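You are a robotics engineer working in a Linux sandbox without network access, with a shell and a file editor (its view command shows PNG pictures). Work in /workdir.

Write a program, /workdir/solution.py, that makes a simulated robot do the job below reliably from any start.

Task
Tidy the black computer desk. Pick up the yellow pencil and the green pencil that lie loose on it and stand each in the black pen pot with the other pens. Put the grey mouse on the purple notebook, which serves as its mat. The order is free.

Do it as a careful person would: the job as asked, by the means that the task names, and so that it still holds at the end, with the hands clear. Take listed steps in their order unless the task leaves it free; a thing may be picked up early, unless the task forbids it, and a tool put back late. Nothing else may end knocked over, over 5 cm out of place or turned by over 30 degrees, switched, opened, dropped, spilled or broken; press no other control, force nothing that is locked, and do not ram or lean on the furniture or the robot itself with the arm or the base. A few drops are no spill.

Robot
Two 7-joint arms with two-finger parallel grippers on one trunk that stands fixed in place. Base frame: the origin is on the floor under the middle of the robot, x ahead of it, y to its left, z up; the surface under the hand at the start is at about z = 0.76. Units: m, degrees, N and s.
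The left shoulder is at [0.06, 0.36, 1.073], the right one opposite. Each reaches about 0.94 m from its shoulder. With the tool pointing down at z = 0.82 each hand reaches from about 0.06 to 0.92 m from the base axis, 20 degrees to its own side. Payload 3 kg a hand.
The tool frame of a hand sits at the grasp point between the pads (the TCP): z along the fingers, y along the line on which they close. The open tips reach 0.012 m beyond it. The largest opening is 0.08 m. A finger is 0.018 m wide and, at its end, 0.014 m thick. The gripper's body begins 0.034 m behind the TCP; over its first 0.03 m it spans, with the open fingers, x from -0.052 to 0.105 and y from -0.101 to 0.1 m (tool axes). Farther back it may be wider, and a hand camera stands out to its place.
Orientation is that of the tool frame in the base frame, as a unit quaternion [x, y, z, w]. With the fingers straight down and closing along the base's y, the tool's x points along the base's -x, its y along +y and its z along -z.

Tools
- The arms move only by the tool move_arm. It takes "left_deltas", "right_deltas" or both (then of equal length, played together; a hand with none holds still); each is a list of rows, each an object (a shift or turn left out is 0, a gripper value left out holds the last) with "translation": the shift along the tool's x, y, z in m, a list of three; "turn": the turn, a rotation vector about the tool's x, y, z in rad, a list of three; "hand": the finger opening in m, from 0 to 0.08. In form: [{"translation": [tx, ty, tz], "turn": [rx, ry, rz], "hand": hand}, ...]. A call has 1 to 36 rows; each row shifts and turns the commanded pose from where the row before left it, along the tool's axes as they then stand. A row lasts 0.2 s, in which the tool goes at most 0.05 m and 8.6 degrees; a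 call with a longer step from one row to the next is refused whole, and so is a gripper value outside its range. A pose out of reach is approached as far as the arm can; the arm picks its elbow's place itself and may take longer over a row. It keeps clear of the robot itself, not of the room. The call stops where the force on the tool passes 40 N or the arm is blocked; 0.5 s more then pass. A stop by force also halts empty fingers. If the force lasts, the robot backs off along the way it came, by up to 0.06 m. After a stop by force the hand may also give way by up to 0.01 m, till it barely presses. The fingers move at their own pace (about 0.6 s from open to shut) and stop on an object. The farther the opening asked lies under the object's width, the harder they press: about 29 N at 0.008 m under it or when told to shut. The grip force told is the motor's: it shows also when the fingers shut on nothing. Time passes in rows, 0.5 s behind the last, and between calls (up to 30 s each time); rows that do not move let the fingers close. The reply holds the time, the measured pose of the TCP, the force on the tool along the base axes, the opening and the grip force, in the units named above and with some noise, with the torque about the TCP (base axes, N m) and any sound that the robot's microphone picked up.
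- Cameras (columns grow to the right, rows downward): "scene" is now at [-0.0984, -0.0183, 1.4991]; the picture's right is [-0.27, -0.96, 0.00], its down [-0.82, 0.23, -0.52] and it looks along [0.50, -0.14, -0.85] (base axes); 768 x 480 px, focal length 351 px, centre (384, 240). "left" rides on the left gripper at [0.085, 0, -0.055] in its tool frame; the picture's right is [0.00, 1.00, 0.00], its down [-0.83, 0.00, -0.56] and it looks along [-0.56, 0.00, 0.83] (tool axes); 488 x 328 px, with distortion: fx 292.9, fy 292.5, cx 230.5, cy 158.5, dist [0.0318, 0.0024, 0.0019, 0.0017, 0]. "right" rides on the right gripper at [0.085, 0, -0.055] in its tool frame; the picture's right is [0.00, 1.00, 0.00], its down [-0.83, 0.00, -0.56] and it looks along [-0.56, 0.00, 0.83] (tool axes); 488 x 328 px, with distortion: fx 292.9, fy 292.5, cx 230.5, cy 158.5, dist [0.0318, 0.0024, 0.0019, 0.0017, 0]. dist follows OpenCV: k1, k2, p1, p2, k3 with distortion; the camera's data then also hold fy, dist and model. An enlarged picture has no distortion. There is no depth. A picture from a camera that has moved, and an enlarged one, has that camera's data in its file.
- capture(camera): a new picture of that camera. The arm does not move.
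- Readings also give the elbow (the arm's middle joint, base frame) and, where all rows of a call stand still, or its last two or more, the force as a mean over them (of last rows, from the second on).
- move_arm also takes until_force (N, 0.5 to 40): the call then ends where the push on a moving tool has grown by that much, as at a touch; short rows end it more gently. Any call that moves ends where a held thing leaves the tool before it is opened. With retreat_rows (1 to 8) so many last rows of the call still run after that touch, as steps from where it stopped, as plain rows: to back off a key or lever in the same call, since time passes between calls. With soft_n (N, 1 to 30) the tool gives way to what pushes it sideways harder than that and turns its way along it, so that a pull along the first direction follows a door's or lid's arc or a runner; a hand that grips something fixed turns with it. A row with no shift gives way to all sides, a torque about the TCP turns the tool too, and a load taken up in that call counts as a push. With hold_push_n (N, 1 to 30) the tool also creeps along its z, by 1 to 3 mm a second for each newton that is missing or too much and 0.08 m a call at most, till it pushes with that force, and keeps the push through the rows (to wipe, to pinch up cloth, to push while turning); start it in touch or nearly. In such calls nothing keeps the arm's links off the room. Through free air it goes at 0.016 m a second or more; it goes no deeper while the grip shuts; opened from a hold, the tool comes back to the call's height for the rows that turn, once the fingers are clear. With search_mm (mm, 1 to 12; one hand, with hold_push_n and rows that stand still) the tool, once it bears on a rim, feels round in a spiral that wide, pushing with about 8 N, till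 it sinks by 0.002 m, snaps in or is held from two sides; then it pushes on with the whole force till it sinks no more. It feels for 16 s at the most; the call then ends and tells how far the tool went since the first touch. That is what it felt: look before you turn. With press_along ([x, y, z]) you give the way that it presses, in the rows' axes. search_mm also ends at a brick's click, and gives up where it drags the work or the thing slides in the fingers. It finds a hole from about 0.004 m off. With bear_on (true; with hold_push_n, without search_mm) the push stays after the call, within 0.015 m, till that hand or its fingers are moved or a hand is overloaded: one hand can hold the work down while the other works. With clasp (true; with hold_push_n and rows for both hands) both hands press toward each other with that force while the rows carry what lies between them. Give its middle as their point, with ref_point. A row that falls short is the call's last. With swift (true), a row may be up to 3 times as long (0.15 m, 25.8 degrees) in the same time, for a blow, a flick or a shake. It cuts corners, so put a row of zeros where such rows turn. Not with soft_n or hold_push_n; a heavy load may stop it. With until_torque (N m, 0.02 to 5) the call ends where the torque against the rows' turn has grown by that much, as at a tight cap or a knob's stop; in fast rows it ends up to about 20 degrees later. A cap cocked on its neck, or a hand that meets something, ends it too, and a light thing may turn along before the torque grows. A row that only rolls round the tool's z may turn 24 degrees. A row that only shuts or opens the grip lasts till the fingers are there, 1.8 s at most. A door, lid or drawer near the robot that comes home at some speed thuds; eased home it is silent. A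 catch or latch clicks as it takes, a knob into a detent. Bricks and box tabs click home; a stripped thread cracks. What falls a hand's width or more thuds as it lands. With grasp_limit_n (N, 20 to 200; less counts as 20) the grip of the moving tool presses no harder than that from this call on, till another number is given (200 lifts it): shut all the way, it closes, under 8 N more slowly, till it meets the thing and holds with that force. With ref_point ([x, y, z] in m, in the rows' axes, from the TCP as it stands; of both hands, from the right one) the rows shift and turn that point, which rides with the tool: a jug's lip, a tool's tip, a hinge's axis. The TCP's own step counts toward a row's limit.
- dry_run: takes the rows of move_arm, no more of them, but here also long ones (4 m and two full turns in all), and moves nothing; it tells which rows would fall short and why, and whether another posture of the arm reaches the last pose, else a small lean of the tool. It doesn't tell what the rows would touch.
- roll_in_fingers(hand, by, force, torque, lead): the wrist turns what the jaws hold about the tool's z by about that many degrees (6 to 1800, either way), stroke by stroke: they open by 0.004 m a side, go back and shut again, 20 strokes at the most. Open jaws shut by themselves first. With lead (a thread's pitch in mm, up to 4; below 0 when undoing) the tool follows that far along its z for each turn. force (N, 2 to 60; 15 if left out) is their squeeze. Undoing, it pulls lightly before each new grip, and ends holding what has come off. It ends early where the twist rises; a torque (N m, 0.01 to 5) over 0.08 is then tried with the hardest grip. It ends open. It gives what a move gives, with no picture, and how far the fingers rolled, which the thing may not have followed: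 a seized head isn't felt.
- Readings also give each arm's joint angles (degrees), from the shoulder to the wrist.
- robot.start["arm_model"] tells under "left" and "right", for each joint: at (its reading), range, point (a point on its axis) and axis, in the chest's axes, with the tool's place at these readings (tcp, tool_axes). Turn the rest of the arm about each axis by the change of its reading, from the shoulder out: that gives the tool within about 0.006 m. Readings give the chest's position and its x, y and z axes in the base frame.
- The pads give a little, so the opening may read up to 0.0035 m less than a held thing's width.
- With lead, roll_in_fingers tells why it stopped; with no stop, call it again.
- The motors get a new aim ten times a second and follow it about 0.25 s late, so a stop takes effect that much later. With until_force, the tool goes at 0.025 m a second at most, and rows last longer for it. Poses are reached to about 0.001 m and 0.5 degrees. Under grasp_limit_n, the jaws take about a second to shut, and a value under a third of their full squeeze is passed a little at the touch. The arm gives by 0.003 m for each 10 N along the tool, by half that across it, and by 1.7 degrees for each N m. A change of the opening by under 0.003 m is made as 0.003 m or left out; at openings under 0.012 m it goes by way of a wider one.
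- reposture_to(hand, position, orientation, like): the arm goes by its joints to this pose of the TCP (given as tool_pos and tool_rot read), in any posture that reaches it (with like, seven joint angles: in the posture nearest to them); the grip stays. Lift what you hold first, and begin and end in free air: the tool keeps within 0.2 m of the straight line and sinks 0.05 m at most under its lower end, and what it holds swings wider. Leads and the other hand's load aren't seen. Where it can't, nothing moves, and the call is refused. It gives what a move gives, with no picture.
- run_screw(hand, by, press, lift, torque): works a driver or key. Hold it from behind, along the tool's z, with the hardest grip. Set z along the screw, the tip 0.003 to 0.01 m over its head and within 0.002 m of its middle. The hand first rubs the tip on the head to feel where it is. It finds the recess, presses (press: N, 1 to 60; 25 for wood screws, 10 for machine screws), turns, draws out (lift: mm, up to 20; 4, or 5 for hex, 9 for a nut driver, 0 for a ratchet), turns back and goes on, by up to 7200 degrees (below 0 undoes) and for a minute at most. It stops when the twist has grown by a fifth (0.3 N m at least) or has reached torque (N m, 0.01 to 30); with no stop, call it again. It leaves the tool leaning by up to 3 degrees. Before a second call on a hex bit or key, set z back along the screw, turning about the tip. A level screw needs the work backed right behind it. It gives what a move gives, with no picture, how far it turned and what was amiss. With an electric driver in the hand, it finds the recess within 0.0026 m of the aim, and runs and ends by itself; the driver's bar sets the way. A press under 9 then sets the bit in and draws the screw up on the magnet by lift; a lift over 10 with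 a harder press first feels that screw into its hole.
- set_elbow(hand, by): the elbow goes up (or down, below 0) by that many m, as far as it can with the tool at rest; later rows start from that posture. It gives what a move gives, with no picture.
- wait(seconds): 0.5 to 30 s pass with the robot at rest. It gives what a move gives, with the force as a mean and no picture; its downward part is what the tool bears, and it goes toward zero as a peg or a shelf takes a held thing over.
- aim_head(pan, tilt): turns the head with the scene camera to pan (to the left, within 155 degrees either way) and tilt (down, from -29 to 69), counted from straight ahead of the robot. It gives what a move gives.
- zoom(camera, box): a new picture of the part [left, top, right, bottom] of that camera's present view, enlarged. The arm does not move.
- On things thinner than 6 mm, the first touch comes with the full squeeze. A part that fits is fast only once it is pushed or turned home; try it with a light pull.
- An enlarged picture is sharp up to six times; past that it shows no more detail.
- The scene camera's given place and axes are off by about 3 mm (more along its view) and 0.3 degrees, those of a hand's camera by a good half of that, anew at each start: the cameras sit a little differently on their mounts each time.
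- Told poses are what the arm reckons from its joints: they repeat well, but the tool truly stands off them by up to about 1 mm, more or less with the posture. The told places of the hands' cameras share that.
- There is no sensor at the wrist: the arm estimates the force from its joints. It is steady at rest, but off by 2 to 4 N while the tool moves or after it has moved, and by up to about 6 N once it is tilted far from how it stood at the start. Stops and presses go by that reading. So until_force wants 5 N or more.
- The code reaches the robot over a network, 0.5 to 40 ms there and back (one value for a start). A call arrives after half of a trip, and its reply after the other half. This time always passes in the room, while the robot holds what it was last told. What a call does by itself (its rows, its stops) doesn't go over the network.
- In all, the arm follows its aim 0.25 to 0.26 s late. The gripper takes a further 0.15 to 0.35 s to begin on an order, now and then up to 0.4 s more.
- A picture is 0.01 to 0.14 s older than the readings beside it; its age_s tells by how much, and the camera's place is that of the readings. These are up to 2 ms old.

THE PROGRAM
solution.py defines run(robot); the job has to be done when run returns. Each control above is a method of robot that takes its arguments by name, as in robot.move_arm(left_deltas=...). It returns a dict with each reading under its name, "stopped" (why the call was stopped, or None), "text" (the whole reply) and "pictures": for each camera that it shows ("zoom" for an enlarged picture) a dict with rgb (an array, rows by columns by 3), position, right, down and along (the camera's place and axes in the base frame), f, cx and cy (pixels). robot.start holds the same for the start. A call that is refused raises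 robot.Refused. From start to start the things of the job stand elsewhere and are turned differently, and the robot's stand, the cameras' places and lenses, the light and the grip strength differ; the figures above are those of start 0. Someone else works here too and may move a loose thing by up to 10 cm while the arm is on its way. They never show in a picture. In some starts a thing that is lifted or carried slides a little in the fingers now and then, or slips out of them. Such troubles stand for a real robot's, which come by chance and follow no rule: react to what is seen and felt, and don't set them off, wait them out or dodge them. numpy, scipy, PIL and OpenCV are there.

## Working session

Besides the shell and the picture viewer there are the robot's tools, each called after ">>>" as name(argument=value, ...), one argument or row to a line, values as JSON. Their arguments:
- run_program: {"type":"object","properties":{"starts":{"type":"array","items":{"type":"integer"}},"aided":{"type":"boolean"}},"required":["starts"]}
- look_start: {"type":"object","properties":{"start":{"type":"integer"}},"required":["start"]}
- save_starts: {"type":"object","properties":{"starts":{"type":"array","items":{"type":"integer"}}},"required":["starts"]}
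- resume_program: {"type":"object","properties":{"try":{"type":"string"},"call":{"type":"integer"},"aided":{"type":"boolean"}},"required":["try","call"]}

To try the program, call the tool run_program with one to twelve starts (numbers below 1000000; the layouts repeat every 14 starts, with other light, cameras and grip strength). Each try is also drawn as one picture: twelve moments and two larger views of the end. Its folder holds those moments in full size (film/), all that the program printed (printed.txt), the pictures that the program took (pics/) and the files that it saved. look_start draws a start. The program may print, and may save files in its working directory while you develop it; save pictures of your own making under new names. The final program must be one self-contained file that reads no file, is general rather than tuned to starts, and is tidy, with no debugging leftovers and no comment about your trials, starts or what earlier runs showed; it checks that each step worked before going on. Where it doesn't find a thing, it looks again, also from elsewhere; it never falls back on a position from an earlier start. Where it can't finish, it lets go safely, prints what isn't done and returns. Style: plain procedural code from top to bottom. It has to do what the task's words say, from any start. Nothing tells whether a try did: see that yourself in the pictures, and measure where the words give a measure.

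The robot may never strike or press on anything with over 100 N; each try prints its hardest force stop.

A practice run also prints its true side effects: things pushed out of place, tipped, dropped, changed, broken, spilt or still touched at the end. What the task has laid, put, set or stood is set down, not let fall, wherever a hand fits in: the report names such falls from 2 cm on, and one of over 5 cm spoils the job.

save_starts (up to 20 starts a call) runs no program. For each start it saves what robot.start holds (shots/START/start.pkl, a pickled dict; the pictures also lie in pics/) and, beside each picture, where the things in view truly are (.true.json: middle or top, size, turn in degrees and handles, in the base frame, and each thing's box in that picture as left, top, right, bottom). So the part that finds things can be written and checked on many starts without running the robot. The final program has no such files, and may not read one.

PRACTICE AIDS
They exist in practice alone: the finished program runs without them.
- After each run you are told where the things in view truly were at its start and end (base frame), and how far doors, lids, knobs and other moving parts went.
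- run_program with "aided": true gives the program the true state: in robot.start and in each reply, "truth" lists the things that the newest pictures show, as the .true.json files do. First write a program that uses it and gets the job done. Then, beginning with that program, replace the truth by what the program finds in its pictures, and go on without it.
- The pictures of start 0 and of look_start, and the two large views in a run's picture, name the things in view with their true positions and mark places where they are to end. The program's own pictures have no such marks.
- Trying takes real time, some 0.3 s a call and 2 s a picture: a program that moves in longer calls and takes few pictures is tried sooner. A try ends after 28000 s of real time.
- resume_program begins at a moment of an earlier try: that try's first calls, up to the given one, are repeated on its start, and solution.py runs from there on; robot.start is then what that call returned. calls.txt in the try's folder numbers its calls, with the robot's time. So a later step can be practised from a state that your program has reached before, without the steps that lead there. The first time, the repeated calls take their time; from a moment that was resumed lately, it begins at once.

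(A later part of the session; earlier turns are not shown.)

```bash
cd /workdir/dev; cat p4_find.py p4b_pot.py
```

```text
# ---------------------------------------------------------------- finding things in pictures

def prepare(picture, load=None):
    """Add to a picture its colours with the cast taken out, and the part that neither robot nor monitor hides."""
    rgb = blur(picture["rgb"], 0.7)
    _, saturation, value = hsv(rgb)
    grey = (saturation < 0.22) & (value > 0.1) & (value < 0.85)
    cast = np.median(rgb[grey] / rgb[grey].mean(1, keepdims=True), 0) if grey.mean() > 0.05 else 1
    picture["colour"] = rgb / cast
    picture["hsv"] = hsv(picture["colour"])
    picture["light"] = np.log(picture["colour"].mean(2) + 12)
    clear = np.ones(rgb.shape[:2], np.uint8)
    corners = grid(*[[-1, 1]] * 3)
    shapes = [out_of(frame, box_points(-half, half, 0.03)) for frame, half in solids()[:1] if "desk" in world]
    for side in SIDES:
        shapes += [placed(*tool(side), (high + low + corners * (high - low)) / 2)
                   for low, high in hand_boxes(now[side + "_width"])]
        centres, radii = arm_balls(side, joints(side)[None])
        base = [(shoulder(side) - drop * UP, 0.09) for drop in (0, 0.08, 0.16, 0.24)]
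        shapes += [centre + radius * unit(grid(*[[-1, 0, 1]] * 3)) for centre, radius in [*zip(centres[0], radii[:-4]), *base]]
    if load:
        shapes.append(placed(*tool(load["side"]), load["points"]))
    for shape in shapes:
        sight = shape - picture["position"]
        ahead = shape[sight @ picture["along"] > np.maximum(0.35 * norm(sight), 0.011)]
        if len(ahead):
            cv2.fillConvexPoly(clear, cv2.convexHull(project(picture, ahead).astype(np.int32)), 0)
    picture["clear"] = clear.astype(np.float32)
    return picture


def likeness(picture, colour):
    """How much each pixel looks like a colour, from 0 to 1."""
    hue, saturation, value = picture["hsv"]
    if colour == "white":
        return ramp(saturation, 0.25, 0.15) * ramp(value / np.median(value), 1.4, 1.9)
    if colour in ("black", "silver"):
        light = picture["light"]
        glint = ramp(cv2.morphologyEx(light, cv2.MORPH_TOPHAT, np.ones((11, 11))), 0.2, 0.7) * ramp(light - np.median(light), 0, 0.3)
        dark = cv2.morphologyEx(np.minimum(light, np.median(light) + 0.2), cv2.MORPH_BLACKHAT, np.ones((35, 35)))
        return ramp(saturation, 0.5, 0.35) * np.maximum(glint, ramp(dark, 0.25, 0.7) * (colour == "black"))
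    middle, width, least = {"yellow pencil": (53, 14, 0.3), "green pencil": (112, 24, 0.2), "purple": (284, 26, 0.1),
                            "red": (2, 16, 0.4), "blue": (219, 15, 0.35)}[colour]
    return hue_near(hue, middle, width) * ramp(saturation, 0.7 * least, 1.3 * least) * ramp(value, 0.08, 0.16)


def pixel_size(picture, place):
    return norm(place - picture["position"]) / picture["f"]


def desk_map(height, cell, margin=0.05):
    """A grid of points over the desk."""
    half = DESK_SIZE / 2 + margin
    x, y = (np.arange(-h, h, cell) for h in half)
    return out_of(world["desk"], grid(x, y, [height])).reshape(len(x), len(y), 3)


def best_matches(views, points, weights, cell, count, turns):
    """The poses (x, y, yaw) on the desk at which weighted points of a thing gather most from (picture, image) pairs."""
    places, fine = desk_map(points[0, 2] - DESK_Z, cell), desk_map(points[0, 2] - DESK_Z, cell / 2)
    flat = cv2.resize(sum(sample(*view, fine) for view in views), places.shape[1::-1], interpolation=cv2.INTER_AREA)
    reach = int(norm(points[:, :2]).max() / cell) + 2
    scores = []
    for yaw in turns:
        kernel = np.zeros((2 * reach + 1,) * 2, np.float32)
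        cells = np.round((points @ turn(UP, yaw).T)[:, :2] / cell).astype(int) + reach
        np.add.at(kernel, tuple(cells.T), weights)
        scores.append(cv2.filter2D(flat, -1, kernel, borderType=cv2.BORDER_CONSTANT))
    best, which = np.max(scores, 0), np.argmax(scores, 0)
    peaks = np.argwhere((best == ndimage.maximum_filter(best, int(0.04 / cell))) & (best > 0))
    peaks = peaks[np.argsort(-best[tuple(peaks.T)])[:count]]
    return [np.r_[places[i, j, :2], world["desk"]["yaw"] + turns[which[i, j]]] for i, j in peaks]


def level(points, height):
    return np.c_[points, np.full(len(points), DESK_Z + height)]


def as_thing(pose, floor=0.0):
    return {"at": np.r_[pose[:2], DESK_Z + floor], "yaw": pose[2]}


def pose_of(thing):
    return np.r_[thing["at"][:2], thing["yaw"]]


def floor_at(place):
    """How high above the desk a thing at this place lies."""
    for name, top in (("notebook", SIZE["notebook"][2]), ("keyboard", 0.022)):
        if name in world and box_distance(into(world[name], place)[:2], SIZE[name][:2] / 2) < 0:
            return top
    return 0.0


def find_notebook(*pictures, guess=None):
    """The notebook: a purple oblong. A guess is kept to unless the pictures speak against it."""
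    half, top = SIZE["notebook"][:2] / 2, SIZE["notebook"][2]
    views = [(picture, blur((2 * likeness(picture, "purple") - 1) * picture["clear"], 1.5)) for picture in pictures]
    inside = grid(np.linspace(-0.95, 0.95, 20), np.linspace(-0.95, 0.95, 15)) * half
    edge, normals = outline(half, 16)
    points = level(np.vstack([inside, edge - 0.003 * normals, edge + 0.003 * normals]), top)
    weights = np.r_[np.ones(len(inside)), np.full(len(edge), 1.5), np.full(len(edge), -1.5)]
    weights /= np.abs(weights).sum()

    def fit(pose):
        return np.clip(sum(sample(*view, posed(pose, points)) for view in views), -1, 1) @ weights

    for pose in best_matches(views, points, weights, 0.006, 1, np.radians(np.arange(0, 180, 5))):
        pose, score = refine(fit, pose, [0.005, 0.005, 0.05])
        log("notebook fit", round(score, 2), guess and round(fit(pose_of(guess)), 2))  #DBG
        if guess and fit(pose_of(guess)) > max(0.6 * score, 0.1):
            return guess
        if score > (0.25 if guess else 0.45):
            return as_thing(pose) | {"score": score}
    return None


def find_keyboard(picture, guess=None):
    """The keyboard: a light frame round a field of keys. With a guess, only that is refined."""
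    half = SIZE["keyboard"][:2] / 2
    edge, normals = outline(half - 0.008, 24)
    edge = edge + 0.008 * normals
    rise = 0.014 + 0.04 * edge[:, 0]
    if guess:
        poses = [pose_of(guess)]
    else:
        scale = pixel_size(picture, world["desk"]["at"])
        detail = blur(np.abs(picture["light"] - blur(picture["light"], 0.004 / scale)).clip(0, 0.2), 0.004 / scale)
        inside = grid(np.linspace(-0.9, 0.9, 8), np.linspace(-0.97, 0.97, 24)) * half
        points = level(np.vstack([inside, edge + 0.018 * normals]), 0.02)
        weights = np.r_[np.ones(len(inside)) / len(inside), -0.7 * np.ones(len(edge)) / len(edge)]
        poses = best_matches([(picture, (detail - 0.03) * picture["clear"])], points, weights, 0.005, 1, np.radians(np.arange(-90, 90, 3)))

    def contrast(pose, reach):
        pairs = posed(pose, np.vstack([level(edge + s * normals, rise) for s in (-reach, reach)])).reshape(pose.shape[:-1] + (2, -1, 3))
        light, clear = sample(picture, picture["light"], pairs), sample(picture, picture["clear"], pairs).min(-2)
        drift = norm(pose[..., :2] - guess["at"][:2]) if guess else 0
        return np.sum(np.clip((light[..., 0, :] - light[..., 1, :]) / 0.4, -0.3, 1) * clear, -1) / len(edge) - 50 * drift ** 2

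    for pose in poses:
        near = pose + grid(np.arange(-0.015, 0.016, 0.003), np.arange(-0.015, 0.016, 0.003), np.arange(-0.04, 0.05, 0.02))
        pose = near[np.argmax(contrast(near, 0.003))]
        pose, score = refine(lambda x: contrast(x, 0.002), pose, [0.002, 0.002, 0.01])
        if score > (0.05 if guess else 0.5):
            return as_thing(pose) | {"score": score}
    return None


def mouse_shell():
    """Points on the mouse in its own frame (x to its front), ring by ring."""
    x = np.array([-0.056, -0.052, -0.046, -0.034, -0.02, -0.005, 0.032, 0.044, 0.051, 0.056])
    y = np.array([0.002, 0.015, 0.023, 0.030, 0.0315, 0.0305, 0.027, 0.023, 0.016, 0.002])
    x, y = np.r_[x, x], np.r_[y, -y]
    return np.vstack([np.c_[long * x + shift, wide * y, z - fall * x] for long, wide, shift, z, fall in MOUSE_RINGS])


def mouse_outline(eye):
    """The mouse's outline as seen from a place in its own frame, carried to the height of its waist, and its normals."""
    sight = mouse_shell() - eye
    shape = (eye + sight * (0.018 - eye[2]) / sight[:, 2:])[:, :2]
    hull = cv2.convexHull(shape.astype(np.float32), clockwise=False)[:, 0].astype(float)
    sides = np.roll(hull, -1, 0) - hull
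    run = np.r_[0, np.cumsum(norm(sides))]
    stations = np.arange(64) / 64 * run[-1]
    index = np.searchsorted(run, stations, "right") - 1
    along = unit(sides[index])
    return hull[index] + along * (stations - run[index])[:, None], along[:, ::-1] * [1, -1]


def find_mouse(picture, guess=None):
    """The mouse: a smooth grey oval with a dark wheel. With a guess, only that is refined."""
    grey = picture["light"] - 1.2 * ramp(picture["hsv"][1], 0.12, 0.3)

    def fit(pose, floor, reach):
        edge, normals = mouse_outline(into(as_thing(pose, floor), picture["position"]))
        pairs = posed(pose, level(np.vstack([edge - reach * normals, edge + reach * normals]), floor + 0.018)).reshape(2, -1, 3)
        light, clear = sample(picture, grey, pairs), sample(picture, picture["clear"], pairs).min(0)
        return np.mean(np.tanh((light[0] - light[1]) / 0.3) * clear)

    def looks(pose, floor):
        """Credit for a dark wheel, less what the shell lacks in evenness."""
        shell = posed(pose, level(grid(np.linspace(-0.04, 0, 9), np.linspace(-0.014, 0.014, 7)), floor + 0.034))
        wheel = posed(pose, level(grid(np.linspace(0.022, 0.036, 5), [-0.002, 0, 0.002]), floor + 0.03))
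        shell = sample(picture, grey, shell)
        dark = np.median(shell) - np.percentile(sample(picture, picture["light"], wheel), 20)
        return 0.3 * np.clip(dark, 0, 0.6) - 2 * max(np.std(shell) - 0.12, 0)

    if guess:
        starts = [pose_of(guess)]
    else:
        edge, normals = mouse_outline(UP)
        points = level(np.vstack([edge * 0.8, edge * 0.5, edge + 0.008 * normals, edge + 0.014 * normals]), 0.022)
        relative = np.clip(grey - np.median(picture["light"]), -0.2, 0.9) * picture["clear"]
        matches = best_matches([(picture, relative)], points, np.repeat([1, -1], 2 * len(edge)), 0.004, 4, np.radians(np.arange(0, 180, 10)))
        starts = [match + [0, 0, flip] for match in matches for flip in (0, np.pi)]
    best = {"score": 0.5 if guess else 0.66}
    for pose in starts:
        for reach in (0.006, 0.002):
            floor = floor_at(as_thing(pose)["at"])
            pose, score = refine(lambda x: fit(x, floor, reach), pose, [reach, reach, 25 * reach])
        score += looks(pose, floor)
        if score > best["score"]:
            best = as_thing(pose, floor) | {"score": score}
    return best if "at" in best else None


def trace_pencil(picture, name, a, b):
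    """Follow a pencil's paint near the line from a to b. Gives its first and last place and its share of the way."""
    paint = likeness(picture, name) * picture["clear"]
    for half_width in (0.011, 0.007, 0.007):
        axis = unit(b - a)
        across = unit(np.cross(axis, (a + b) / 2 - picture["position"]))
        s = np.arange(-0.06, norm(b - a) + 0.06, 0.0005)
        t = np.linspace(-half_width, half_width, 41)
        strip = sample(picture, paint, a + s[:, None, None] * axis + t[:, None] * across)
        width = strip.sum(1) * (t[1] - t[0])
        on = (width > 0.0025) & (width < 0.0125)
        labels, count = ndimage.label(ndimage.binary_closing(ndimage.binary_opening(on, np.ones(6)), np.ones(50)))
        if not count:
            return None
        on &= labels == 1 + np.argmax(np.bincount(labels)[1:])
        offset = strip[on] @ t / strip[on].sum(1)
        line = np.polyfit(s[on], offset, 1, w=np.minimum(width[on], 0.008) ** 2)
        a, b = (a + end * axis + np.polyval(line, end) * across for end in s[on][[0, -1]])
    return a, b, np.sum(on) * 0.0005 / max(norm(b - a), 1e-3)


def find_paint(picture, name):
    """Where a pencil's paint begins and ends, the eraser's side first, as if it lay on the desk."""
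    along = np.linspace(-0.066, 0.066, 45)
    points = level(grid(along, [0, -0.011, 0.011]), PENCIL_TOP)
    weights = np.tile([1, -0.7, -0.7], len(along)) / len(along)
    paint = likeness(picture, name) * picture["clear"]
    for pose in best_matches([(picture, paint)], points, weights, 0.003, 3, np.radians(np.arange(0, 180, 3))):
        found = trace_pencil(picture, name, *posed(pose, level(np.array([[-0.069, 0], [0.069, 0]]), PENCIL_TOP)))
        if not found or not 0.11 < norm(found[1] - found[0]) < 0.175 or found[2] < 0.7:
            continue
        ends = np.array(found[:2])
        beyond = ends[:, None] + (ends - ends[::-1])[:, None] * np.linspace(0.115, 0.16, 5)[:, None]
        colour = sample(picture, picture["colour"], beyond)
        pink = np.mean(colour[..., 0] - colour[..., 1:].max(-1), 1)
        return ends if pink[0] > pink[1] else ends[::-1]
    return None


def as_pencil(paint):
    """A pencil from the ends of its paint."""
    middle = paint.mean(0) - (PENCIL_TOP - PENCIL_RADIUS) * UP
    return {"ends": middle + np.outer([0, PENCIL_LENGTH] - PAINT.mean(), unit(paint[1] - paint[0])), "paint": paint}


def track_pencil(picture, name, near):
    """A pencil's ends from a close view of one of them, or None if it no longer lies where it was seen."""
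    ends = world[name]["ends"]
    top = (PENCIL_TOP - PENCIL_RADIUS) * UP
    paint = (ends[0] + np.outer(PAINT, unit(ends[1] - ends[0])) + top)[[near, 1 - near]]
    found = trace_pencil(picture, name, *paint)
    if not found or norm(found[1] - found[0]) < 0.04 or norm(found[0] - paint[0]) > 0.012:
        return None
    along = unit(found[1] - found[0]) * (-1 if near else 1)
    if along @ unit(ends[1] - ends[0]) < 0.99:
        return None
    return found[0] - top + np.outer([0, PENCIL_LENGTH] - PAINT[near], along)


def held_pencil(pictures, load):
    """The near and far end of a held pencil in tool axes, or None.

    The hand's own pictures show its long edges as a fan of lines; where these meet is the way that it points.
    """
    place, rotation = tool(load["side"])
    eye, axes = pictures[0]["position"], CAMERA_AXES @ rotation.T
    rows, columns, middle = np.linspace(-0.33, 0.33, 110)[:, None], np.linspace(-0.11, 0.11, 265), -0.17
    paints = [likeness(picture, load["name"]) for picture in pictures]
    edges = [norm(cv2.Sobel(blur(np.sqrt(picture["colour"]), 1), cv2.CV_32F, 1, 0, ksize=1)) * cv2.dilate(blur(paint, 2), np.ones((1, 11)))
             for picture, paint in zip(pictures, paints)]

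    def gather(images, points):
        return np.max([sample(picture, image, points) for picture, image in zip(pictures, images)], 0)

    def sharpness(x):
        fan = np.stack(np.broadcast_arrays(columns * (1 - x[0] * rows) + x[1] * rows, rows + middle, 1.0), -1)
        strip = gather(edges, eye + 0.1 * fan @ axes)
        return np.sum(np.mean(strip / (strip.mean(1, keepdims=True) + 0.01), 0) ** 2)

    tries = grid(np.arange(-1.6, 0.9, 0.08), [-0.012, 0, 0.012])
    (taper, slope), _ = refine(sharpness, max(tries, key=sharpness), [0.04, 0.005])
    along = -unit(np.array([slope, 1 + taper * middle, taper]) @ CAMERA_AXES)
    steps = np.arange(-0.025, 0.08, 0.0005)
    facing = unit(np.cross(along, np.cross(CAMERA_AT - load["grip"], along)))
    line = load["grip"] + 0.003 * facing + steps[:, None] * along
    on = np.median(gather(paints, placed(place, rotation, line[:, None] + grid([0], [-0.0015, 0, 0.0015], [0]))), 1) > 0.4
    on = ndimage.binary_closing(ndimage.binary_opening(on, np.ones(4)), np.ones(16))
    if on.sum() < 50:
        return None
    bare = (PAINT[0], PENCIL_LENGTH - PAINT[1])[load["near"]]
    return load["grip"] + np.outer(steps[on][0] - bare + np.array([0, PENCIL_LENGTH]), along)


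# ---------------------------------------------------------------- the pot and what stands in it

def ring_score(picture, centres):
    """How clearly the pot's rim and foot show in a picture, for these places of its middle."""
    radial = heading(np.arange(72) * np.pi / 36)
    tangent = np.cross(UP, radial)
    total = 0
    for radius, z, weight in ((POT_RADIUS, POT_RIM - 0.001, 1), (POT_RADIUS - 0.003, POT_RIM, 0.7), (POT_RADIUS, DESK_Z + 0.002, 0.4)):
        ring = centres[..., None, :] * [1, 1, 0] + radius * radial + z * UP
        across, along = (sample(picture, picture["light"], ring + step) - sample(picture, picture["light"], ring - step)
                         for step in (0.001 * radial, 0.001 * tangent))
        across = np.abs(ndimage.uniform_filter1d(across, 3, mode="wrap"))
        along = ndimage.uniform_filter1d(np.abs(along), 3, mode="wrap")
        edge = np.maximum(across - 1.5 * along, 0) / (across + along + 0.03)
        total = total + weight * np.mean(edge * sample(picture, picture["clear"], ring), -1)
    return total


def find_pot(picture, guess, reach):
    """The pot's middle within reach of a guess, or None."""
    centres = guess + disc(reach, 0.002)
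    scores = ring_score(picture, centres)
    rough = centres[np.argmax(scores)]
    rival = scores[norm(centres - rough) > 0.014].max()
    centres = rough + disc(0.003, 0.0005)
    scores = ring_score(picture, centres)
    log("ring", rough.round(4), round(scores.max(), 2), round(rival, 2))  #DBG
    return centres[np.argmax(scores)] if scores.max() > max(0.42, rival + 0.1) else None


def reconcile(pictures, centres):
    """The pot's middle and the camera's shift on its mount that best explain where each picture shows the pot."""
    rows = [np.c_[np.zeros((3, 2)), 0.35 * np.eye(3)]]
    for picture, centre in zip(pictures, centres):
        sight = centre + 0.07 * UP - picture["position"]
        rows.append(np.c_[np.eye(2), (np.outer(sight, UP) / sight[2] - np.eye(3))[:2] @ camera_axes(picture).T])
    answer = np.linalg.lstsq(np.vstack(rows), np.r_[0, 0, 0, np.ravel(np.array(centres)[:, :2])], rcond=None)[0]
    return np.r_[answer[:2], DESK_Z], answer[2:]


def spot_pot(picture):
    """Roughly where the pot is, by the red of its pens, or None."""
    places = desk_map(0, 0.01, 0)
    red = likeness(picture, "red")
    scale = pixel_size(picture, world["desk"]["at"])
    column = places[:, :, None] + np.linspace(0.01, 0.135, 8)[:, None] * UP
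    scores = np.sqrt(sample(picture, blur(red, 0.015 / scale), column)).mean(-1)
    return places[np.unravel_index(np.argmax(scores), scores.shape)] if scores.max() > 0.15 else None


def disc(radius, cell):
    """A grid of level offsets within a radius."""
    steps = np.arange(-int(radius / cell), int(radius / cell) + 1) * cell
    points = grid(steps, steps, [0])
    return points[norm(points) <= radius]


def fit_stick(pictures, colour, others):
    """The foot and the top of the pen or pencil of a colour that stands in the pot, and how clearly it shows."""
    length, radius, first, cap = STICKS[colour]
    centre = world["pot"]["at"] * [1, 1, 0]
    shares = np.linspace(first, 0.9, 10)
    views = []
    for picture in pictures:
        size = radius / pixel_size(picture, centre + (POT_RIM + 0.02) * UP)
        free = picture["clear"].copy()
        for other, (foot, top) in others.items():
            ends = project(picture, np.array([foot, top])).astype(int).tolist()
            cv2.line(free, *ends, 0, int(2 * size * STICKS[other][1] / radius))
        body = likeness(picture, colour) * free
        top = likeness(picture, cap) * free if cap else 0 * body
        spot = size * (0.5 if cap == "red" else 0.3)
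        views.append((picture, blur(body, 0.4 * size) - 0.7 * blur(body, 1.6 * size),
                      np.sqrt(np.maximum(blur(top, spot) - blur(top, 3 * spot), 0))))

    def ends_of(x):
        foot = centre + np.stack([x[..., 0], x[..., 1], np.full(x.shape[:-1], POT_FLOOR)], -1)
        rim = centre + np.stack([x[..., 2], x[..., 3], np.full(x.shape[:-1], POT_RIM)], -1)
        return foot, foot + length * unit(rim - foot)

    def score(x):
        foot, top = ends_of(x)
        line = foot[..., None, :] + shares[:, None] * (top - foot)[..., None, :]
        outside = np.maximum(norm(x.reshape(x.shape[:-1] + (2, 2))) - POT_BORE + radius - 0.003, 0).sum(-1)
        return np.mean([sample(picture, body, line) @ (shares / shares.sum()) + 0.6 * sample(picture, cap, top)
                        for picture, body, cap in views], 0) - 30 * outside

    feet, rims = (disc(POT_BORE - radius + 0.002, cell)[:, :2] for cell in (0.007, 0.003))
    tries = np.c_[np.repeat(feet, len(rims), 0), np.tile(rims, (len(feet), 1))]
    best, value = refine(score, tries[np.argmax(score(tries))], [0.004, 0.004, 0.002, 0.002])
    return np.array(ends_of(best)), value
```

```bash
cd /workdir/dev; cat p6b_carry.py p7_pencil.py
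```

```text
# ---------------------------------------------------------------- taking up and setting down

def take_up(robot, side, load, opening):
    """Shut the fingers and lift a little. Returns whether the load came along; if not, the hand is open and clear."""
    set_fingers(robot, side, 0)
    log("shut", now[side + "_width"], now[side + "_grip_force"])  #DBG
    if abs(now[side + "_width"] - load["width"]) < 0.003 + 0.1 * load["width"]:
        shift(robot, side, 0.02 * UP, 0.005)
        if holds(side, load):
            return True
    log("missed", load["name"], now[side + "_width"])  #DBG
    set_fingers(robot, side, opening)
    shift(robot, side, 0.07 * UP)
    return False


def note_left(load):
    """Note a load as lying right under the hand, where it has been set down or lost."""
    place, rotation = tool(load["side"])
    foot, yaw = place + rotation @ load["foot"], yaw_of(rotation @ load["axes"][:, 0])
    thing = as_thing(np.r_[foot[:2], yaw], floor_at(foot))
    if load["name"] in PENCILS:
        thing = {"ends": thing["at"] + PENCIL_RADIUS * UP + np.outer([-0.5, 0.5], PENCIL_LENGTH * heading(yaw))}
    world[load["name"]] = thing


def placings(load, feet, yaws, costs, skip=()):
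    """Chains that set a load down level, with its middle over these places."""
    rotations = turn(UP, yaws) @ load["axes"].T
    places = feet - rotations @ load["foot"]
    gap = hand_gap(places, rotations, hand_points(load["width"] + 0.017, load), names(load) + skip)
    return stack(places, rotations, np.where(gap > 0.01, costs + 4 * shortfall(gap, 0.035), np.inf), [0.03 * UP])


def on_free_desk(load, side):
    """Placings on the bare desk, where that arm can take the load up again."""
    feet = desk_map(0, 0.025, -0.06).reshape(-1, 3)
    feet = feet[thing_gap(feet, names(load)) > 0.045]
    reach = norm((feet - shoulder(side))[:, :2])
    costs = 30 * np.maximum(reach - 0.62, 0) + 20 * np.maximum(0.35 - reach, 0) + 2 * norm(feet - tool(load["side"])[0])
    yaws = np.arange(12) * np.pi / 6
    feet, costs, yaws = np.repeat(feet, len(yaws), 0), np.repeat(costs, len(yaws)), np.tile(yaws, len(feet))
    points = placed(feet, turn(UP, yaws), (load["points"] - load["foot"]) @ load["axes"])
    return placings(load, feet, yaws, np.where(on_desk(points, -0.03).all(1), costs, np.inf))


def set_down(robot, load):
    """Lower a load from just above its place till it stands, let go and lift the hand off."""
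    side = load["side"]
    place, rotation = tool(side)
    foot = place + rotation @ load["foot"]
    place = place - (foot[2] - DESK_Z - floor_at(foot)) * UP
    glide(robot, side, [(place + 0.018 * UP, rotation)], 0.005, until_force=9)
    touch_down(robot, side, place - 0.003 * UP, rotation)
    note_left(load)
    set_fingers(robot, side, min(load["width"] + 0.017, WIDE_OPEN))
    shift(robot, side, 0.07 * UP)


def lay_aside(robot, load, side):
    """Set a load down on the bare desk, in reach of that arm."""
    there = go_to(robot, load["side"], on_free_desk(load, side), load, names(load)) is not None
    if not holds(load["side"], load):
        note_left(load)
    elif there or on_desk(tool(load["side"])[0], -0.03):
        set_down(robot, load)


# ---------------------------------------------------------------- the pencils

def locate_pencil(robot, side, name):
    """Look closely at a pencil; from two sides if it may lie on something."""
    picture = locate(robot, side, name)
    if not picture:
        return False
    first = world[name]
    length = norm(first["paint"][1] - first["paint"][0])
    gap = thing_gap(np.linspace(*first["ends"], 20), (name,)).min()
    log("lies", round(length, 4), round(gap, 4))  #DBG
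    if gap > 0.002 and abs(length - np.ptp(PAINT)) < 0.005:
        return True
    if look_aslant(robot, side, middle_of(name), 0.28, 0.55, [picture["position"]]):
        other = capture(robot, side)
        paint = find_paint(other, name)
        if paint is not None and norm(paint.mean(0) - middle_of(name)) < 0.04:
            paint = min(paint, paint[::-1], key=lambda ends: norm(ends - first["paint"]).sum())
            heights = DESK_Z + PENCIL_TOP + np.arange(0, 0.1, 0.001)[:, None, None]
            here, there = at_height(picture, first["paint"], heights), at_height(other, paint, heights)
            steps = np.argmin(norm(here - there), 0)
            world[name] = as_pencil(here[np.where(steps > 4, steps, 0), [0, 1]])
            seen(name, world[name]); log("raised", steps)  #DBG
    return True


def pencil_grasps(name):
    """Chains for grasps near either end of a pencil, the fingers reaching down to what it lies on; and which end."""
    ends = world[name]["ends"]
    choice = grid([0, 1], [0, 0.01, 0.025, 0.06], np.radians([10, 0, 20, 35]), [0, -0.004, 0.004, -0.007, 0.007])
    near, tilt, aside = choice[:, 0].astype(int), choice[:, 2:3], choice[:, 3:]
    along = unit(ends[1 - near] - ends[near])
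    across = unit(np.cross(along, UP))
    above = np.cross(across, along)
    fingers = np.sin(tilt) * along - np.cos(tilt) * above
    rotations = np.stack([np.cross(across, fingers), across, fingers], -1)
    corner = ends[near] + (np.where(near, 0.012, 0.007) + choice[:, 1])[:, None] * along - PENCIL_RADIUS * above
    places = corner + aside * across - rotations @ np.array([-FINGER_HALF_WIDTH, 0, FINGERTIP])
    raised = corner[:, 2:] > DESK_Z + 0.005
    points = np.vstack([finger_points(PENCIL_OPENING), hand_points(PENCIL_OPENING)])
    gap = hand_gap(places + 0.014 * raised * UP, rotations, points, (name,))
    costs = near + 80 * choice[:, 1] + 8 * np.abs(tilt[:, 0] - np.radians(10)) + 5 * shortfall(gap, 0.008) + 2 * raised[:, 0]
    costs += 3 * ~on_desk(corner, -0.01) + 6e4 * aside[:, 0] ** 2
    return stack(places, rotations, np.where(gap > 0, costs, np.inf), [0.1 * UP, 0.025 * UP]), near


def rollings(name):
    """Chains that put the shut fingertips on a pencil and roll it aside, out to where one of its ends is free."""
    ends = world[name]["ends"]
    share, sign, cover, flip, tilt = grid([0.2, 0.4, 0.6, 0.8], [-1, 1], [0.002, 0.005, 0.009, 0.013], [-1, 1], [0, 0.2, -0.2]).T[..., None]
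    along = unit((ends[1] - ends[0]) * [1, 1, 0])
    aside = sign * np.cross(along, UP)
    rotations = turn(aside, tilt[:, 0]) @ np.stack(np.broadcast_arrays(flip * np.cross(UP, along), flip * along, -UP), -1)
    top = ends[0] + share * (ends[1] - ends[0]) + (PENCIL_RADIUS + 0.014 * np.abs(tilt)) * UP
    start = top + (FINGER_HALF_WIDTH - cover) * aside - FINGERTIP * rotations[..., 2]
    places = np.stack([start + 0.1 * UP, start + 0.022 * UP, start, start + (2 * cover + 0.003) * aside], 1)
    rotations = np.repeat(rotations[:, None], places.shape[1], 1)
    gap = hand_gap(places, rotations, np.vstack([finger_points(0), hand_points(0)]), (name,)).min(1)
    rolled = np.linspace(*ends, 12) + ((cover + 0.002) * aside)[:, None]
    room = thing_gap(rolled, (name,))
    free_end = np.maximum(room[:, :3].min(1), room[:, -3:].min(1))
    costs = 10 * shortfall(free_end, 0.028) + 2 * shortfall(room.min(1), 0.004).clip(0, 2) + 2 * shortfall(gap, 0.003)
    costs += 3 * ~on_desk(rolled, -0.012).all(1) + 4 * np.abs(tilt[:, 0]) - 0.2 * np.abs(share[:, 0] - 0.5)
    return places, rotations, np.where(gap > -0.004, costs, np.inf)


def roll_out(robot, side, name):
    """Roll a pencil a little way out from where the fingers do not fit round it."""
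    set_fingers(robot, side, 0)
    places, rotations, _ = chains = rollings(name)
    way = go_to(robot, side, chains, skip=(name,))
    log("nudge", way, way is not None and chains[2][way].round(2))  #DBG
    if way is not None:
        (_, above, start, end), rotation = places[way], rotations[way, 0]
        for offset in np.outer([0, 0.002, 0.004], unit(end - start)):
            glide(robot, side, [(above + offset, rotation)], 0.01)
            if touch_down(robot, side, start + offset - 0.002 * UP, rotation) < 0.0055:
                place = tool(side)[0] - 0.002 * UP
                glide(robot, side, [(place, rotation), (place + end - start - 2 * offset, rotation)], 0.002)
                break
        shift(robot, side, 0.08 * UP)
    set_fingers(robot, side, PENCIL_OPENING)


def pencil_load(side, name, near, ends):
    """A held pencil, by the end that is gripped and by its near and far end in tool axes."""
    along = unit(ends[1] - ends[0])
    above = unit(np.cross([0, 1, 0], along))
    return {"name": name, "side": side, "width": 0.007, "near": near, "ends": ends, "points": np.linspace(*ends, 12),
            "grip": ends[0] - along * ends[0, 0] / along[0], "foot": ends.mean(0) - PENCIL_RADIUS * above,
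            "axes": np.stack([along, np.cross(above, along), above], 1)}


def grasped(side, name, near, place, rotation):
    """The load that a hand has once it shuts on a pencil at this pose."""
    return pencil_load(side, name, near, (world[name]["ends"][[near, 1 - near]] - place) @ rotation * [1, 0, 1])


def reach_for(robot, side, name, chains, near):
    """Bring the fingers over a pencil, look again and lower them round it. Returns the load to be, or why there is none."""
    grasp = go_to(robot, side, chains, skip=(name,))
    if grasp is None:
        return "no room"
    glide(robot, side, [(chains[0][grasp, 1], chains[1][grasp, 1])], 0.015)
    picture = capture(robot, side)
    ends = track_pencil(picture, name, near[grasp])
    seen(name, None if ends is None else {"ends": ends})  #DBG
    outcome = "moved"
    if ends is not None:
        world[name] = {"ends": ends}
        if "keyboard" in world:
            world["keyboard"] = find_keyboard(picture, world["keyboard"]) or world["keyboard"]
        places, rotations, costs = pencil_grasps(name)[0]
        log("grasp", grasp, costs[grasp].round(2), costs.min().round(2))  #DBG
        place, rotation, outcome = places[grasp, -1], rotations[grasp, -1], "no room"
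        if np.isfinite(costs[grasp]):
            glide(robot, side, [(places[grasp, 1], rotation)], 0.005)
            if touch_down(robot, side, place - 0.001 * UP, rotation) < 0.0055:
                return grasped(side, name, near[grasp], *tool(side))
    shift(robot, side, 0.08 * UP)
    return outcome


def pick_pencil(robot, side, name):
    """Pick a pencil up by one end, after rolling it out if it lies too close to something. Returns the load, or None."""
    set_fingers(robot, side, PENCIL_OPENING)
    cramped = 0
    for _ in range(8):
        if not locate_pencil(robot, side, name):
            break
        chains, near = pencil_grasps(name)
        if cramped > 1 or chains[2].min() > 7:
            roll_out(robot, side, name)
            cramped = 0
            continue
        outcome = reach_for(robot, side, name, chains, near)
        if outcome == "no room":
            cramped += 1
        elif outcome != "moved":
            return outcome if take_up(robot, side, outcome, PENCIL_OPENING) else None
    return None


def check_hold(robot, load):
    """See how the pencil sits in the fingers, and correct the load if it has slid. Returns whether it had."""
    data = camera_now(robot, load["side"])
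    pictures = [enlarge(robot, load["side"], data["position"] + data["along"] + np.outer(rows, data["down"]))
                for rows in ((-0.52, -0.12), (-0.13, 0.27), (0.2, 0.55))]
    ends = held_pencil(pictures, load)
    inhand(load); log("held", None if ends is None else ((ends - load["ends"]) * 1000).round().tolist())  #DBG
    if ends is None or norm(ends[1] - load["ends"][1]) < 0.007:
        return False
    load.update(pencil_load(load["side"], load["name"], load["near"], ends))
    return True


def free_lines(avoid):
    """Lines along which a pencil goes into the pot clear of the pens, to rest on the rim: feet, ways up and costs."""
    centre = world["pot"]["at"] * [1, 1, 0]
    feet, outward = disc(POT_BORE - 0.012, 0.003), heading(np.arange(48) * np.pi / 24)
    feet, outward = np.repeat(feet, len(outward), 0), np.tile(outward, (len(feet), 1))
    run = (POT_BORE - PENCIL_RADIUS) * outward - feet
    leaning, skew = np.sum(run * outward, 1), norm(np.cross(run, outward))
    steady = (leaning > 0.012) & (leaning < 0.045) & (skew < 0.5 * leaning)
    feet, outward, run, leaning, skew = (part[steady] for part in (feet, outward, run, leaning, skew))
    feet = centre + feet + POT_FLOOR * UP
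    resting, going = (unit(run - back * outward + (POT_RIM - POT_FLOOR) * UP) for back in (0, 0.008))
    reach = np.linspace(0, 0.19, 28)[:, None]
    points = np.concatenate([feet[:, None] + reach * direction[:, None] for direction in (going, resting)], 1)
    gaps = [segment_distance(points, *ends).min(1) - STICKS[colour][1] for colour, ends in world["pot"].get("sticks", {}).items()]
    gaps += [norm(points - point).min(1) for point in avoid]
    gap = np.min(gaps + [np.full(len(feet), 0.03)], 0) - PENCIL_RADIUS
    costs = 8 * shortfall(gap, 0.014) + 25 * np.abs(leaning - 0.02) + skew / leaning
    marks, left, best = np.c_[feet, 0.03 * outward], costs.copy(), []
    for _ in range(40):
        best.append(np.argmin(left))
        left[norm(marks - marks[best[-1]]) < 0.007] = np.inf
    DBGV["line"] = np.repeat(gap[best], 24)  #DBG
    return feet[best], going[best], costs[best]


def insertions(load, avoid=()):
    """Chains that lower a held pencil into the pot."""
    rolls = np.arange(24) * np.pi / 12
    feet, ups, costs = (np.repeat(part, len(rolls), 0) for part in free_lines(avoid))
    near, far = load["ends"]
    rotations = turn(ups, np.resize(rolls, len(ups))) @ swing(unit(near - far), ups)
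    places = feet - rotations @ far
    sticks = world["pot"].get("sticks", {})
    rim = world["pot"]["at"] * [1, 1, 0] + POT_RIM * UP + (POT_RADIUS - 0.003) * heading(np.arange(24) * np.pi / 12)
    around = np.vstack([rim] + [np.linspace(ends.mean(0), ends[1], 9) for ends in sticks.values()])
    radii = np.r_[np.full(len(rim), 0.003), np.repeat([STICKS[colour][1] for colour in sticks], 9)]
    local = (around - places[:, None]) @ rotations
    close = np.min([(box_distance(local - (low + high) / 2, (high - low) / 2) - radii).min(1)
                    for low, high in hand_boxes(PENCIL_OPENING)], 0)
    points = hand_points(PENCIL_OPENING)
    gap = np.min([hand_gap(places + rise * ups, rotations, points, ("pot", load["name"])) for rise in (0, 0.1, 0.19)], 0)
    costs = costs + 5 * shortfall(close, 0.012) + 3 * shortfall(gap, 0.03)
    DBGV.update(close=close, gap=gap)  #DBG
    return stack(places, rotations, np.where((close > -0.002) & (gap > 0.008), costs, np.inf), [0.19 * ups, 0.1 * ups])


def stand_pencil(robot, load):
    """Lower a held pencil into the pot and let go of it there. Returns whether it got that far."""
    side, blocked = load["side"], []
    check_hold(robot, load)
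    for _ in range(6):
        chains = insertions(load, blocked)
        way = go_to(robot, side, chains, load, names(load))
        if way is None:
            return False
        (over, _, seat), rotation = chains[0][way], chains[1][way, 0]
        up = unit(over - seat)
        log("insert", {k: round(float(v[way]), 4) for k, v in DBGV.items()}, "lean", np.degrees(np.arccos(up[2])).round(1), "cost", chains[2][way].round(2), chains[2].min().round(2))  #DBG
        if check_hold(robot, load):
            continue
        if not pot_has_moved(robot, load):
            stopped = glide(robot, side, [(seat + 0.018 * up, rotation)], 0.005, until_force=8)
            log("lowered", stopped, now[side + "_force"])  #DBG
            if holds(side, load):
                touch_down(robot, side, tool(side)[0] - 0.021 * up, rotation)
            short = (tool(side)[0] - seat) @ up
            inhand(load)  #DBG
            if not holds(side, load) or short < 0.025 and not pot_has_moved(robot, load):
                set_fingers(robot, side, PENCIL_OPENING)
                shift(robot, side, 0.07 * up, 0.01)
                return True
            blocked.append(tool(side)[0] + rotation @ load["ends"][1])
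            glide(robot, side, [(over, rotation)], 0.01)
        if not holds(side, load) or not study_pot(robot, side, load):
            break
    return False


def pencil_arm(name):
    """The arm that can best take a pencil from where it lies to the pot, or else one that can at least take it up."""
    ranked = []
    chains, near = pencil_grasps(name)
    for side in SIDES:
        for cost, grasp, _ in postures_for(side, chains, (name,))[:1]:
            load = grasped(side, name, near[grasp], chains[0][grasp, -1], chains[1][grasp, -1])
            onward = postures_for(side, insertions(load), (name,))
            ranked.append((cost + (onward[0][0] if onward else 100) - (side == world["pot"].get("side")), side))
    log("arms", name, ranked)  #DBG
    return min(ranked)[1] if ranked else nearest_side(middle_of(name))[0]


def tidy_pencil(robot, name):
    """One try at standing a pencil in the pot."""
    if not all(thing in world or search(robot, thing) for thing in ("pot", name)):
        return
    for side in SIDES:
        rest(robot, side)
    side = pencil_arm(name)
    if world["pot"].get("side") != side and not study_pot(robot, side) or in_pot(name):
        return
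    load = pick_pencil(robot, side, name)
    if not load:
        return
    if not stand_pencil(robot, load) and holds(side, load):
        lay_aside(robot, load, SIDES[side == "left"])
        return
    note_left(load)
    study_pot(robot, side)


def in_pot(name):
    return name in world.get("pot", {}).get("sticks", {})
```

```bash
cd /workdir/dev; cat p8_mouse.py p9_run.py dbg.py dbg_run.py build.sh ev.sh sim.py
```

```text
# ---------------------------------------------------------------- the mouse

def mouse_grasps(onward=0 * MOUSE_TILTS):
    """Chains for grasps across the mouse's waist, with a further cost for each tilt of the hand."""
    mouse = world["mouse"]
    flip, along, tilt = grid([0, np.pi], [-0.012, -0.024, 0.002, 0.016], MOUSE_TILTS).T
    rotations = turn(UP, mouse["yaw"] + flip) @ turn([0, 1, 0], tilt) @ np.diag([-1.0, 1.0, -1.0])
    places = out_of(mouse, np.c_[along, 0 * along, 0.017 + 0.003 * np.abs(tilt)])
    gap = hand_gap(places, rotations, hand_points(WIDE_OPEN), ("mouse",))
    costs = 2 * np.abs(tilt) + 60 * np.abs(along + 0.012) + 5 * shortfall(gap, 0.015) + np.resize(onward, len(tilt))
    back = -rotations[..., 2]
    return stack(places, rotations, np.where(gap > -0.002, costs, np.inf), [0.06 * back + 0.05 * UP, 0.06 * back])


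def mouse_load(side, place, rotation):
    """The load that a hand has once it shuts on the mouse at this pose."""
    mouse = world["mouse"]
    return {"name": "mouse", "side": side, "width": SIZE["mouse"][1], "up": rotation[2],
            "points": (out_of(mouse, mouse_shell()[::2]) - place) @ rotation,
            "foot": (mouse["at"] - place) @ rotation, "axes": rotation.T @ turn(UP, mouse["yaw"])}


def pick_mouse(robot, side, onward):
    """Pick the mouse up. Returns the load, or None."""
    set_fingers(robot, side, WIDE_OPEN)
    for _ in range(3):
        if not locate(robot, side, "mouse"):
            return None
        chains = mouse_grasps(onward)
        grasp = go_to(robot, side, chains, skip=("mouse",))
        if grasp is None:
            return None
        glide(robot, side, [(chains[0][grasp, 1], chains[1][grasp, 1])], 0.015)
        mouse = find_mouse(capture(robot, side), world["mouse"])
        seen("mouse", mouse)  #DBG
        if mouse and norm(mouse["at"] - world["mouse"]["at"]) < 0.015:
            world["mouse"] = mouse
            places, rotations, costs = mouse_grasps()
            if np.isfinite(costs[grasp]):
                break
        shift(robot, side, 0.05 * UP)
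    else:
        return None
    place, rotation = places[grasp, -1], rotations[grasp, -1]
    glide(robot, side, [(places[grasp, 1], rotation)], 0.005)
    stopped = glide(robot, side, [(place, rotation)], 0.005, until_force=8)
    log("down", stopped)  #DBG
    if norm(tool(side)[0] - place) > 0.008:
        shift(robot, side, 0.08 * UP)
        return None
    load = mouse_load(side, *tool(side))
    return load if take_up(robot, side, load, WIDE_OPEN) else None


def margins(poses):
    """How far the mouse lies inside the notebook's edges, at these poses in the notebook's frame."""
    return -box_distance(posed(poses, mouse_shell())[..., :2], SIZE["notebook"][:2] / 2).max(-1)


def on_notebook(load):
    """Placings that leave the mouse wholly on the notebook, best in its middle."""
    notebook = world["notebook"]
    poses = grid(np.linspace(-0.06, 0.06, 7), np.linspace(-0.036, 0.036, 5), np.arange(18) * np.pi / 9)
    poses = poses[margins(poses) > 0.008]
    feet = out_of(notebook, np.c_[poses[:, :2], np.full(len(poses), SIZE["notebook"][2])])
    costs = 30 * norm(poses[:, :2]) + 3 * shortfall(margins(poses), 0.04)
    return placings(load, feet, notebook["yaw"] + poses[:, 2], costs, ("notebook",))


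def put_on_notebook(robot, load):
    """Carry the mouse over the notebook, see that this is still there, and set the mouse down. Returns whether it did."""
    side = load["side"]
    for _ in range(3):
        if go_to(robot, side, on_notebook(load), load, ("mouse", "notebook")) is None:
            break
        before = world["notebook"]
        pictures = capture(robot, side, load), enlarge(robot, "scene", surroundings(before["at"], 0.24), load)
        found = find_notebook(*pictures, guess=before)
        inhand(load); seen("notebook", found)  #DBG
        if found is before:
            set_down(robot, load)
            return True
        if found:
            world["notebook"] = found
        elif not locate(robot, side, "notebook", load):
            break
    return False


def least_cost(side, chains, skip):
    return min([way[0] for way in postures_for(side, chains, skip)], default=100)


def mouse_plan():
    """The arm to take the mouse up, its further cost by tilt, and the cost of leaving the rest to the other arm."""
    places, rotations, _ = mouse_grasps()
    loads = [mouse_load(None, places[i, -1], rotations[i, -1]) for i in range(len(MOUSE_TILTS))]
    putting = {side: np.array([least_cost(side, on_notebook(load), ("mouse", "notebook")) for load in loads]) for side in SIDES}
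    plans = []
    for side in SIDES:
        relay = 2.5 + putting[SIDES[side == "left"]].min()
        onward = np.minimum(putting[side], relay)
        plans.append((least_cost(side, mouse_grasps(onward), ("mouse",)), side, onward, relay))
    log("mouse plan", [(round(p[0], 1), p[1], p[2].round(1).tolist()) for p in plans])  #DBG
    return min(plans)[1:]


def tidy_mouse(robot):
    """One try at putting the mouse on the notebook, or within reach of the arm that can."""
    if not all(thing in world or search(robot, thing) for thing in ("mouse", "notebook")):
        return
    for side in SIDES:
        rest(robot, side)
    side, onward, relay = mouse_plan()
    if onward.min() < relay and not locate(robot, side, "notebook"):
        return
    load = pick_mouse(robot, side, onward)
    if not load:
        return
    if least_cost(side, on_notebook(load), ("mouse", "notebook")) < relay + 1 and put_on_notebook(robot, load):
        picture = locate(robot, side, "mouse")
        if picture and notice(picture, "notebook"):
            world["mouse"] = (find_mouse(picture, world["mouse"]) or world["mouse"]) | {"checked": True}
    elif holds(side, load):
        lay_aside(robot, load, SIDES[side == "left"])
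    else:
        note_left(load)


def on_mat():
    """Whether the mouse has been seen lying wholly on the notebook."""
    if not world.get("mouse", {}).get("checked"):
        return False
    mouse, notebook = world["mouse"], world["notebook"]
    return margins(np.r_[into(notebook, mouse["at"])[:2], mouse["yaw"] - notebook["yaw"]]) > 0.002


# ---------------------------------------------------------------- the job

def run(robot):
    now.update({key: value for key, value in robot.start.items() if key != "pictures"})
    learn_arms(robot.start)
    if not survey(robot):
        print("Nothing is done: the desk was not found.")
        return
    for _ in range(3):
        for name in sorted(2 * PENCILS, reverse=True):
            if not in_pot(name):
                log("=== try", name)  #DBG
                tidy_pencil(robot, name)
        for _ in range(3):
            if not on_mat():
                log("=== try mouse")  #DBG
                tidy_mouse(robot)
    for side in SIDES:
        rest(robot, side)
    left = [f"the {name} is not in the pot" for name in PENCILS if not in_pot(name)]
    left += [] if on_mat() else ["the mouse is not on the notebook"]
    print("Not done: " + "; ".join(left) + "." if left else "All done.")
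import pickle, time
KEPT=[]; TAG=['']; LOG=[]
def log(*a):
    LOG.append(' '.join(['[%.0f]'%now.get('time',0)]+[str(x) for x in a]))
def keep(camera,picture):
    KEPT.append({'tag':TAG[0],'camera':camera,'pic':{k:(v if k!='rgb' else cv2.imencode('.png',v)[1]) for k,v in picture.items()},'truth':now.get('truth'),'now':{k:v for k,v in now.items() if k not in('scene','truth','text','arm_model')},'world':pickle.loads(pickle.dumps({k:{a:b for a,b in v.items() if a not in('views',)} for k,v in world.items()}))})
    log('pic',len(KEPT)-1,camera,TAG[0])
def dump():
    pickle.dump(KEPT,open('kept.pkl','wb')); open('log.txt','w').write('\n'.join(LOG)+'\n')
DBGV={}; TRUE={}
def truths(n):
    for t in now.get('truth',[]): TRUE[t['name'],t.get('id',0) if t['name'] not in('pen','pencil') else tuple(t['box'] if 0 else [0])]=t
    return [t for t in now.get('truth',[]) if t['name'] in n]
def seen(name,f):
    if not f: return log('seen',name,None)
    c=f['ends'].mean(0) if 'ends' in f else f['at']
    tn={'pot':('pen pot',),'mouse':('computer mouse',),'notebook':('notebook',),'keyboard':('keyboard',),'white':('marker pen',)}.get(name,('pencil',) if name in PENCILS else ('pen',))
    T=truths(tn); s=''
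    if T:
        t=min(T,key=lambda t:norm(c-t['centre'])); y=f['yaw']-np.pi/2 if 'yaw' in f else yaw_of(f['ends'][1]-f['ends'][0]) if 'ends' in f else 0
        s='err %s yaw %.0f tilt %s'%(((c-t['centre'])*1000).round().astype(int)[:3 if 'ends' in f else 2],(np.degrees(y)-t['yaw']+180)%360-180,t.get('tilt'))
    log('seen',name,c.round(3),round(f.get('score',0),2),s)
def inhand(load):
    T=truths(('pencil',) if load['name'] in PENCILS else ('computer mouse',)); p,R=tool(load['side'])
    if not T: return log('inhand ?',now[load['side']+'_width'])
    t=min(T,key=lambda t:norm(p-t['centre'])); c=(np.array(t['centre'])-p)@R
    log('inhand',load['name'],'true',(c*1000).round(1),'model',(load['points'].mean(0)*1000).round(1),'w',now[load['side']+'_width'],'tilt',t.get('tilt'),'z',t.get('foot_top_z'))
run_job=run
def run(robot):
    import traceback
    try: run_job(robot)
    except Exception: print(traceback.format_exc()[-900:]); log(traceback.format_exc())
    finally: dump()
#!/bin/bash
# build.sh [final] : assemble solution.py
cd /workdir/dev
if [ "$1" = final ]; then
  cat p0_head.py p1_kin.py p2_move.py p3_see.py p4_find.py p4b_pot.py p5_look.py p6_survey.py p6b_carry.py p7_pencil.py p8_mouse.py p9_run.py | grep -v '#DBG' > ../solution.py
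else
  cat p0_head.py dbg.py p1_kin.py p2_move.py p3_see.py p4_find.py p4b_pot.py p5_look.py p6_survey.py p6b_carry.py p7_pencil.py p8_mouse.py p9_run.py ${1:-dbg_run.py} > ../solution.py
fi
python3 -m py_compile ../solution.py && wc -l ../solution.py
#!/bin/bash
# ev.sh dirs : only the notable events
for d in "$@"; do echo "## $d"; grep '=== try\|follow off\|refused\|lost\|missed\|None$\|Traceback\|Error\|raised\|STOP\|lowered st\|down st\|nudge' $d/log.txt | grep -v 'down None\|notebook fit' | sed 's/np.float64//g; s/pencil//; s/stopped (\(.\)[a-z]* hand): the/\1/' | cut -c1-${W:-110} | awk '{t=$1; $1=""; if($0==p){n++} else {if(n)printf " x%d",n+1; n=0; printf "%s%s%s",(/===/?"\n":" "),t,$0} p=$0} END{print ""}'; done
# offline worlds from kept data
from off import *
G=load(['p0_head.py','dbg.py','p1_kin.py','p2_move.py','p3_see.py','p4_find.py','p4b_pot.py','p5_look.py','p6_survey.py','p6b_carry.py','p7_pencil.py','p8_mouse.py']); G['log']=lambda *a:0; globals().update(G)
import os
D=sorted(glob.glob('runs/009_*')+glob.glob('runs/010_*'),key=lambda d:int(d.split('start')[1])%14)
def make(d):
    K=kept(d); s=int(d.split('start')[1]); learn_arms(pickle.load(open(f'shots/{s}/start.pkl','rb'))); world.clear()
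    h=[k for k in K if k['tag']=='head'][0]; now.update(h['now']); world['desk']=find_desk(h['pic']); T=truth(s)
    for t in T:
        c=np.array(t['centre']); y=np.radians(t['yaw']); at=np.r_[c[:2],DESK_Z]
        if t['name']=='pen pot': world['pot']={'at':at}
        n={'keyboard':'keyboard','notebook':'notebook','computer mouse':'mouse'}.get(t['name'])
        if n: world[n]={'at':at,'yaw':y+np.pi/2}
        if t['name']=='pencil': world[PENCILS[int(into(world['desk'],c)[1]>0.2)]]={'ends':c+np.outer([-0.087,0.088],heading(y))}
    if 'mouse' not in world: world['mouse']={'at':np.array([0.173,-0.74,0.76]),'yaw':np.radians(92)}
    P=[]
    for k in K:
        if k['tag']=='pot': now.update(k['now']); P.append(prepare(k['pic']))
    for p in P: p['position']=p['position']+world['pot']['at']-find_pot(p,world['pot']['at'],0.02)
    S={}
    for col in('white','blue','red','black'): S[col],v=fit_stick(P,col,S)
    world['pot']['sticks']=S; now.update(h['now'])
    return s,pickle.loads(pickle.dumps((dict(arms),dict(now),dict(world))))
if not os.path.exists('v/worlds.pkl'): pickle.dump([make(d) for d in D],open('v/worlds.pkl','wb'))
WORLDS=pickle.load(open('v/worlds.pkl','rb'))
def enter(w):
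    a,n,wo=pickle.loads(pickle.dumps(w)); arms.update(a); now.update(n); world.clear(); world.update(wo)
```

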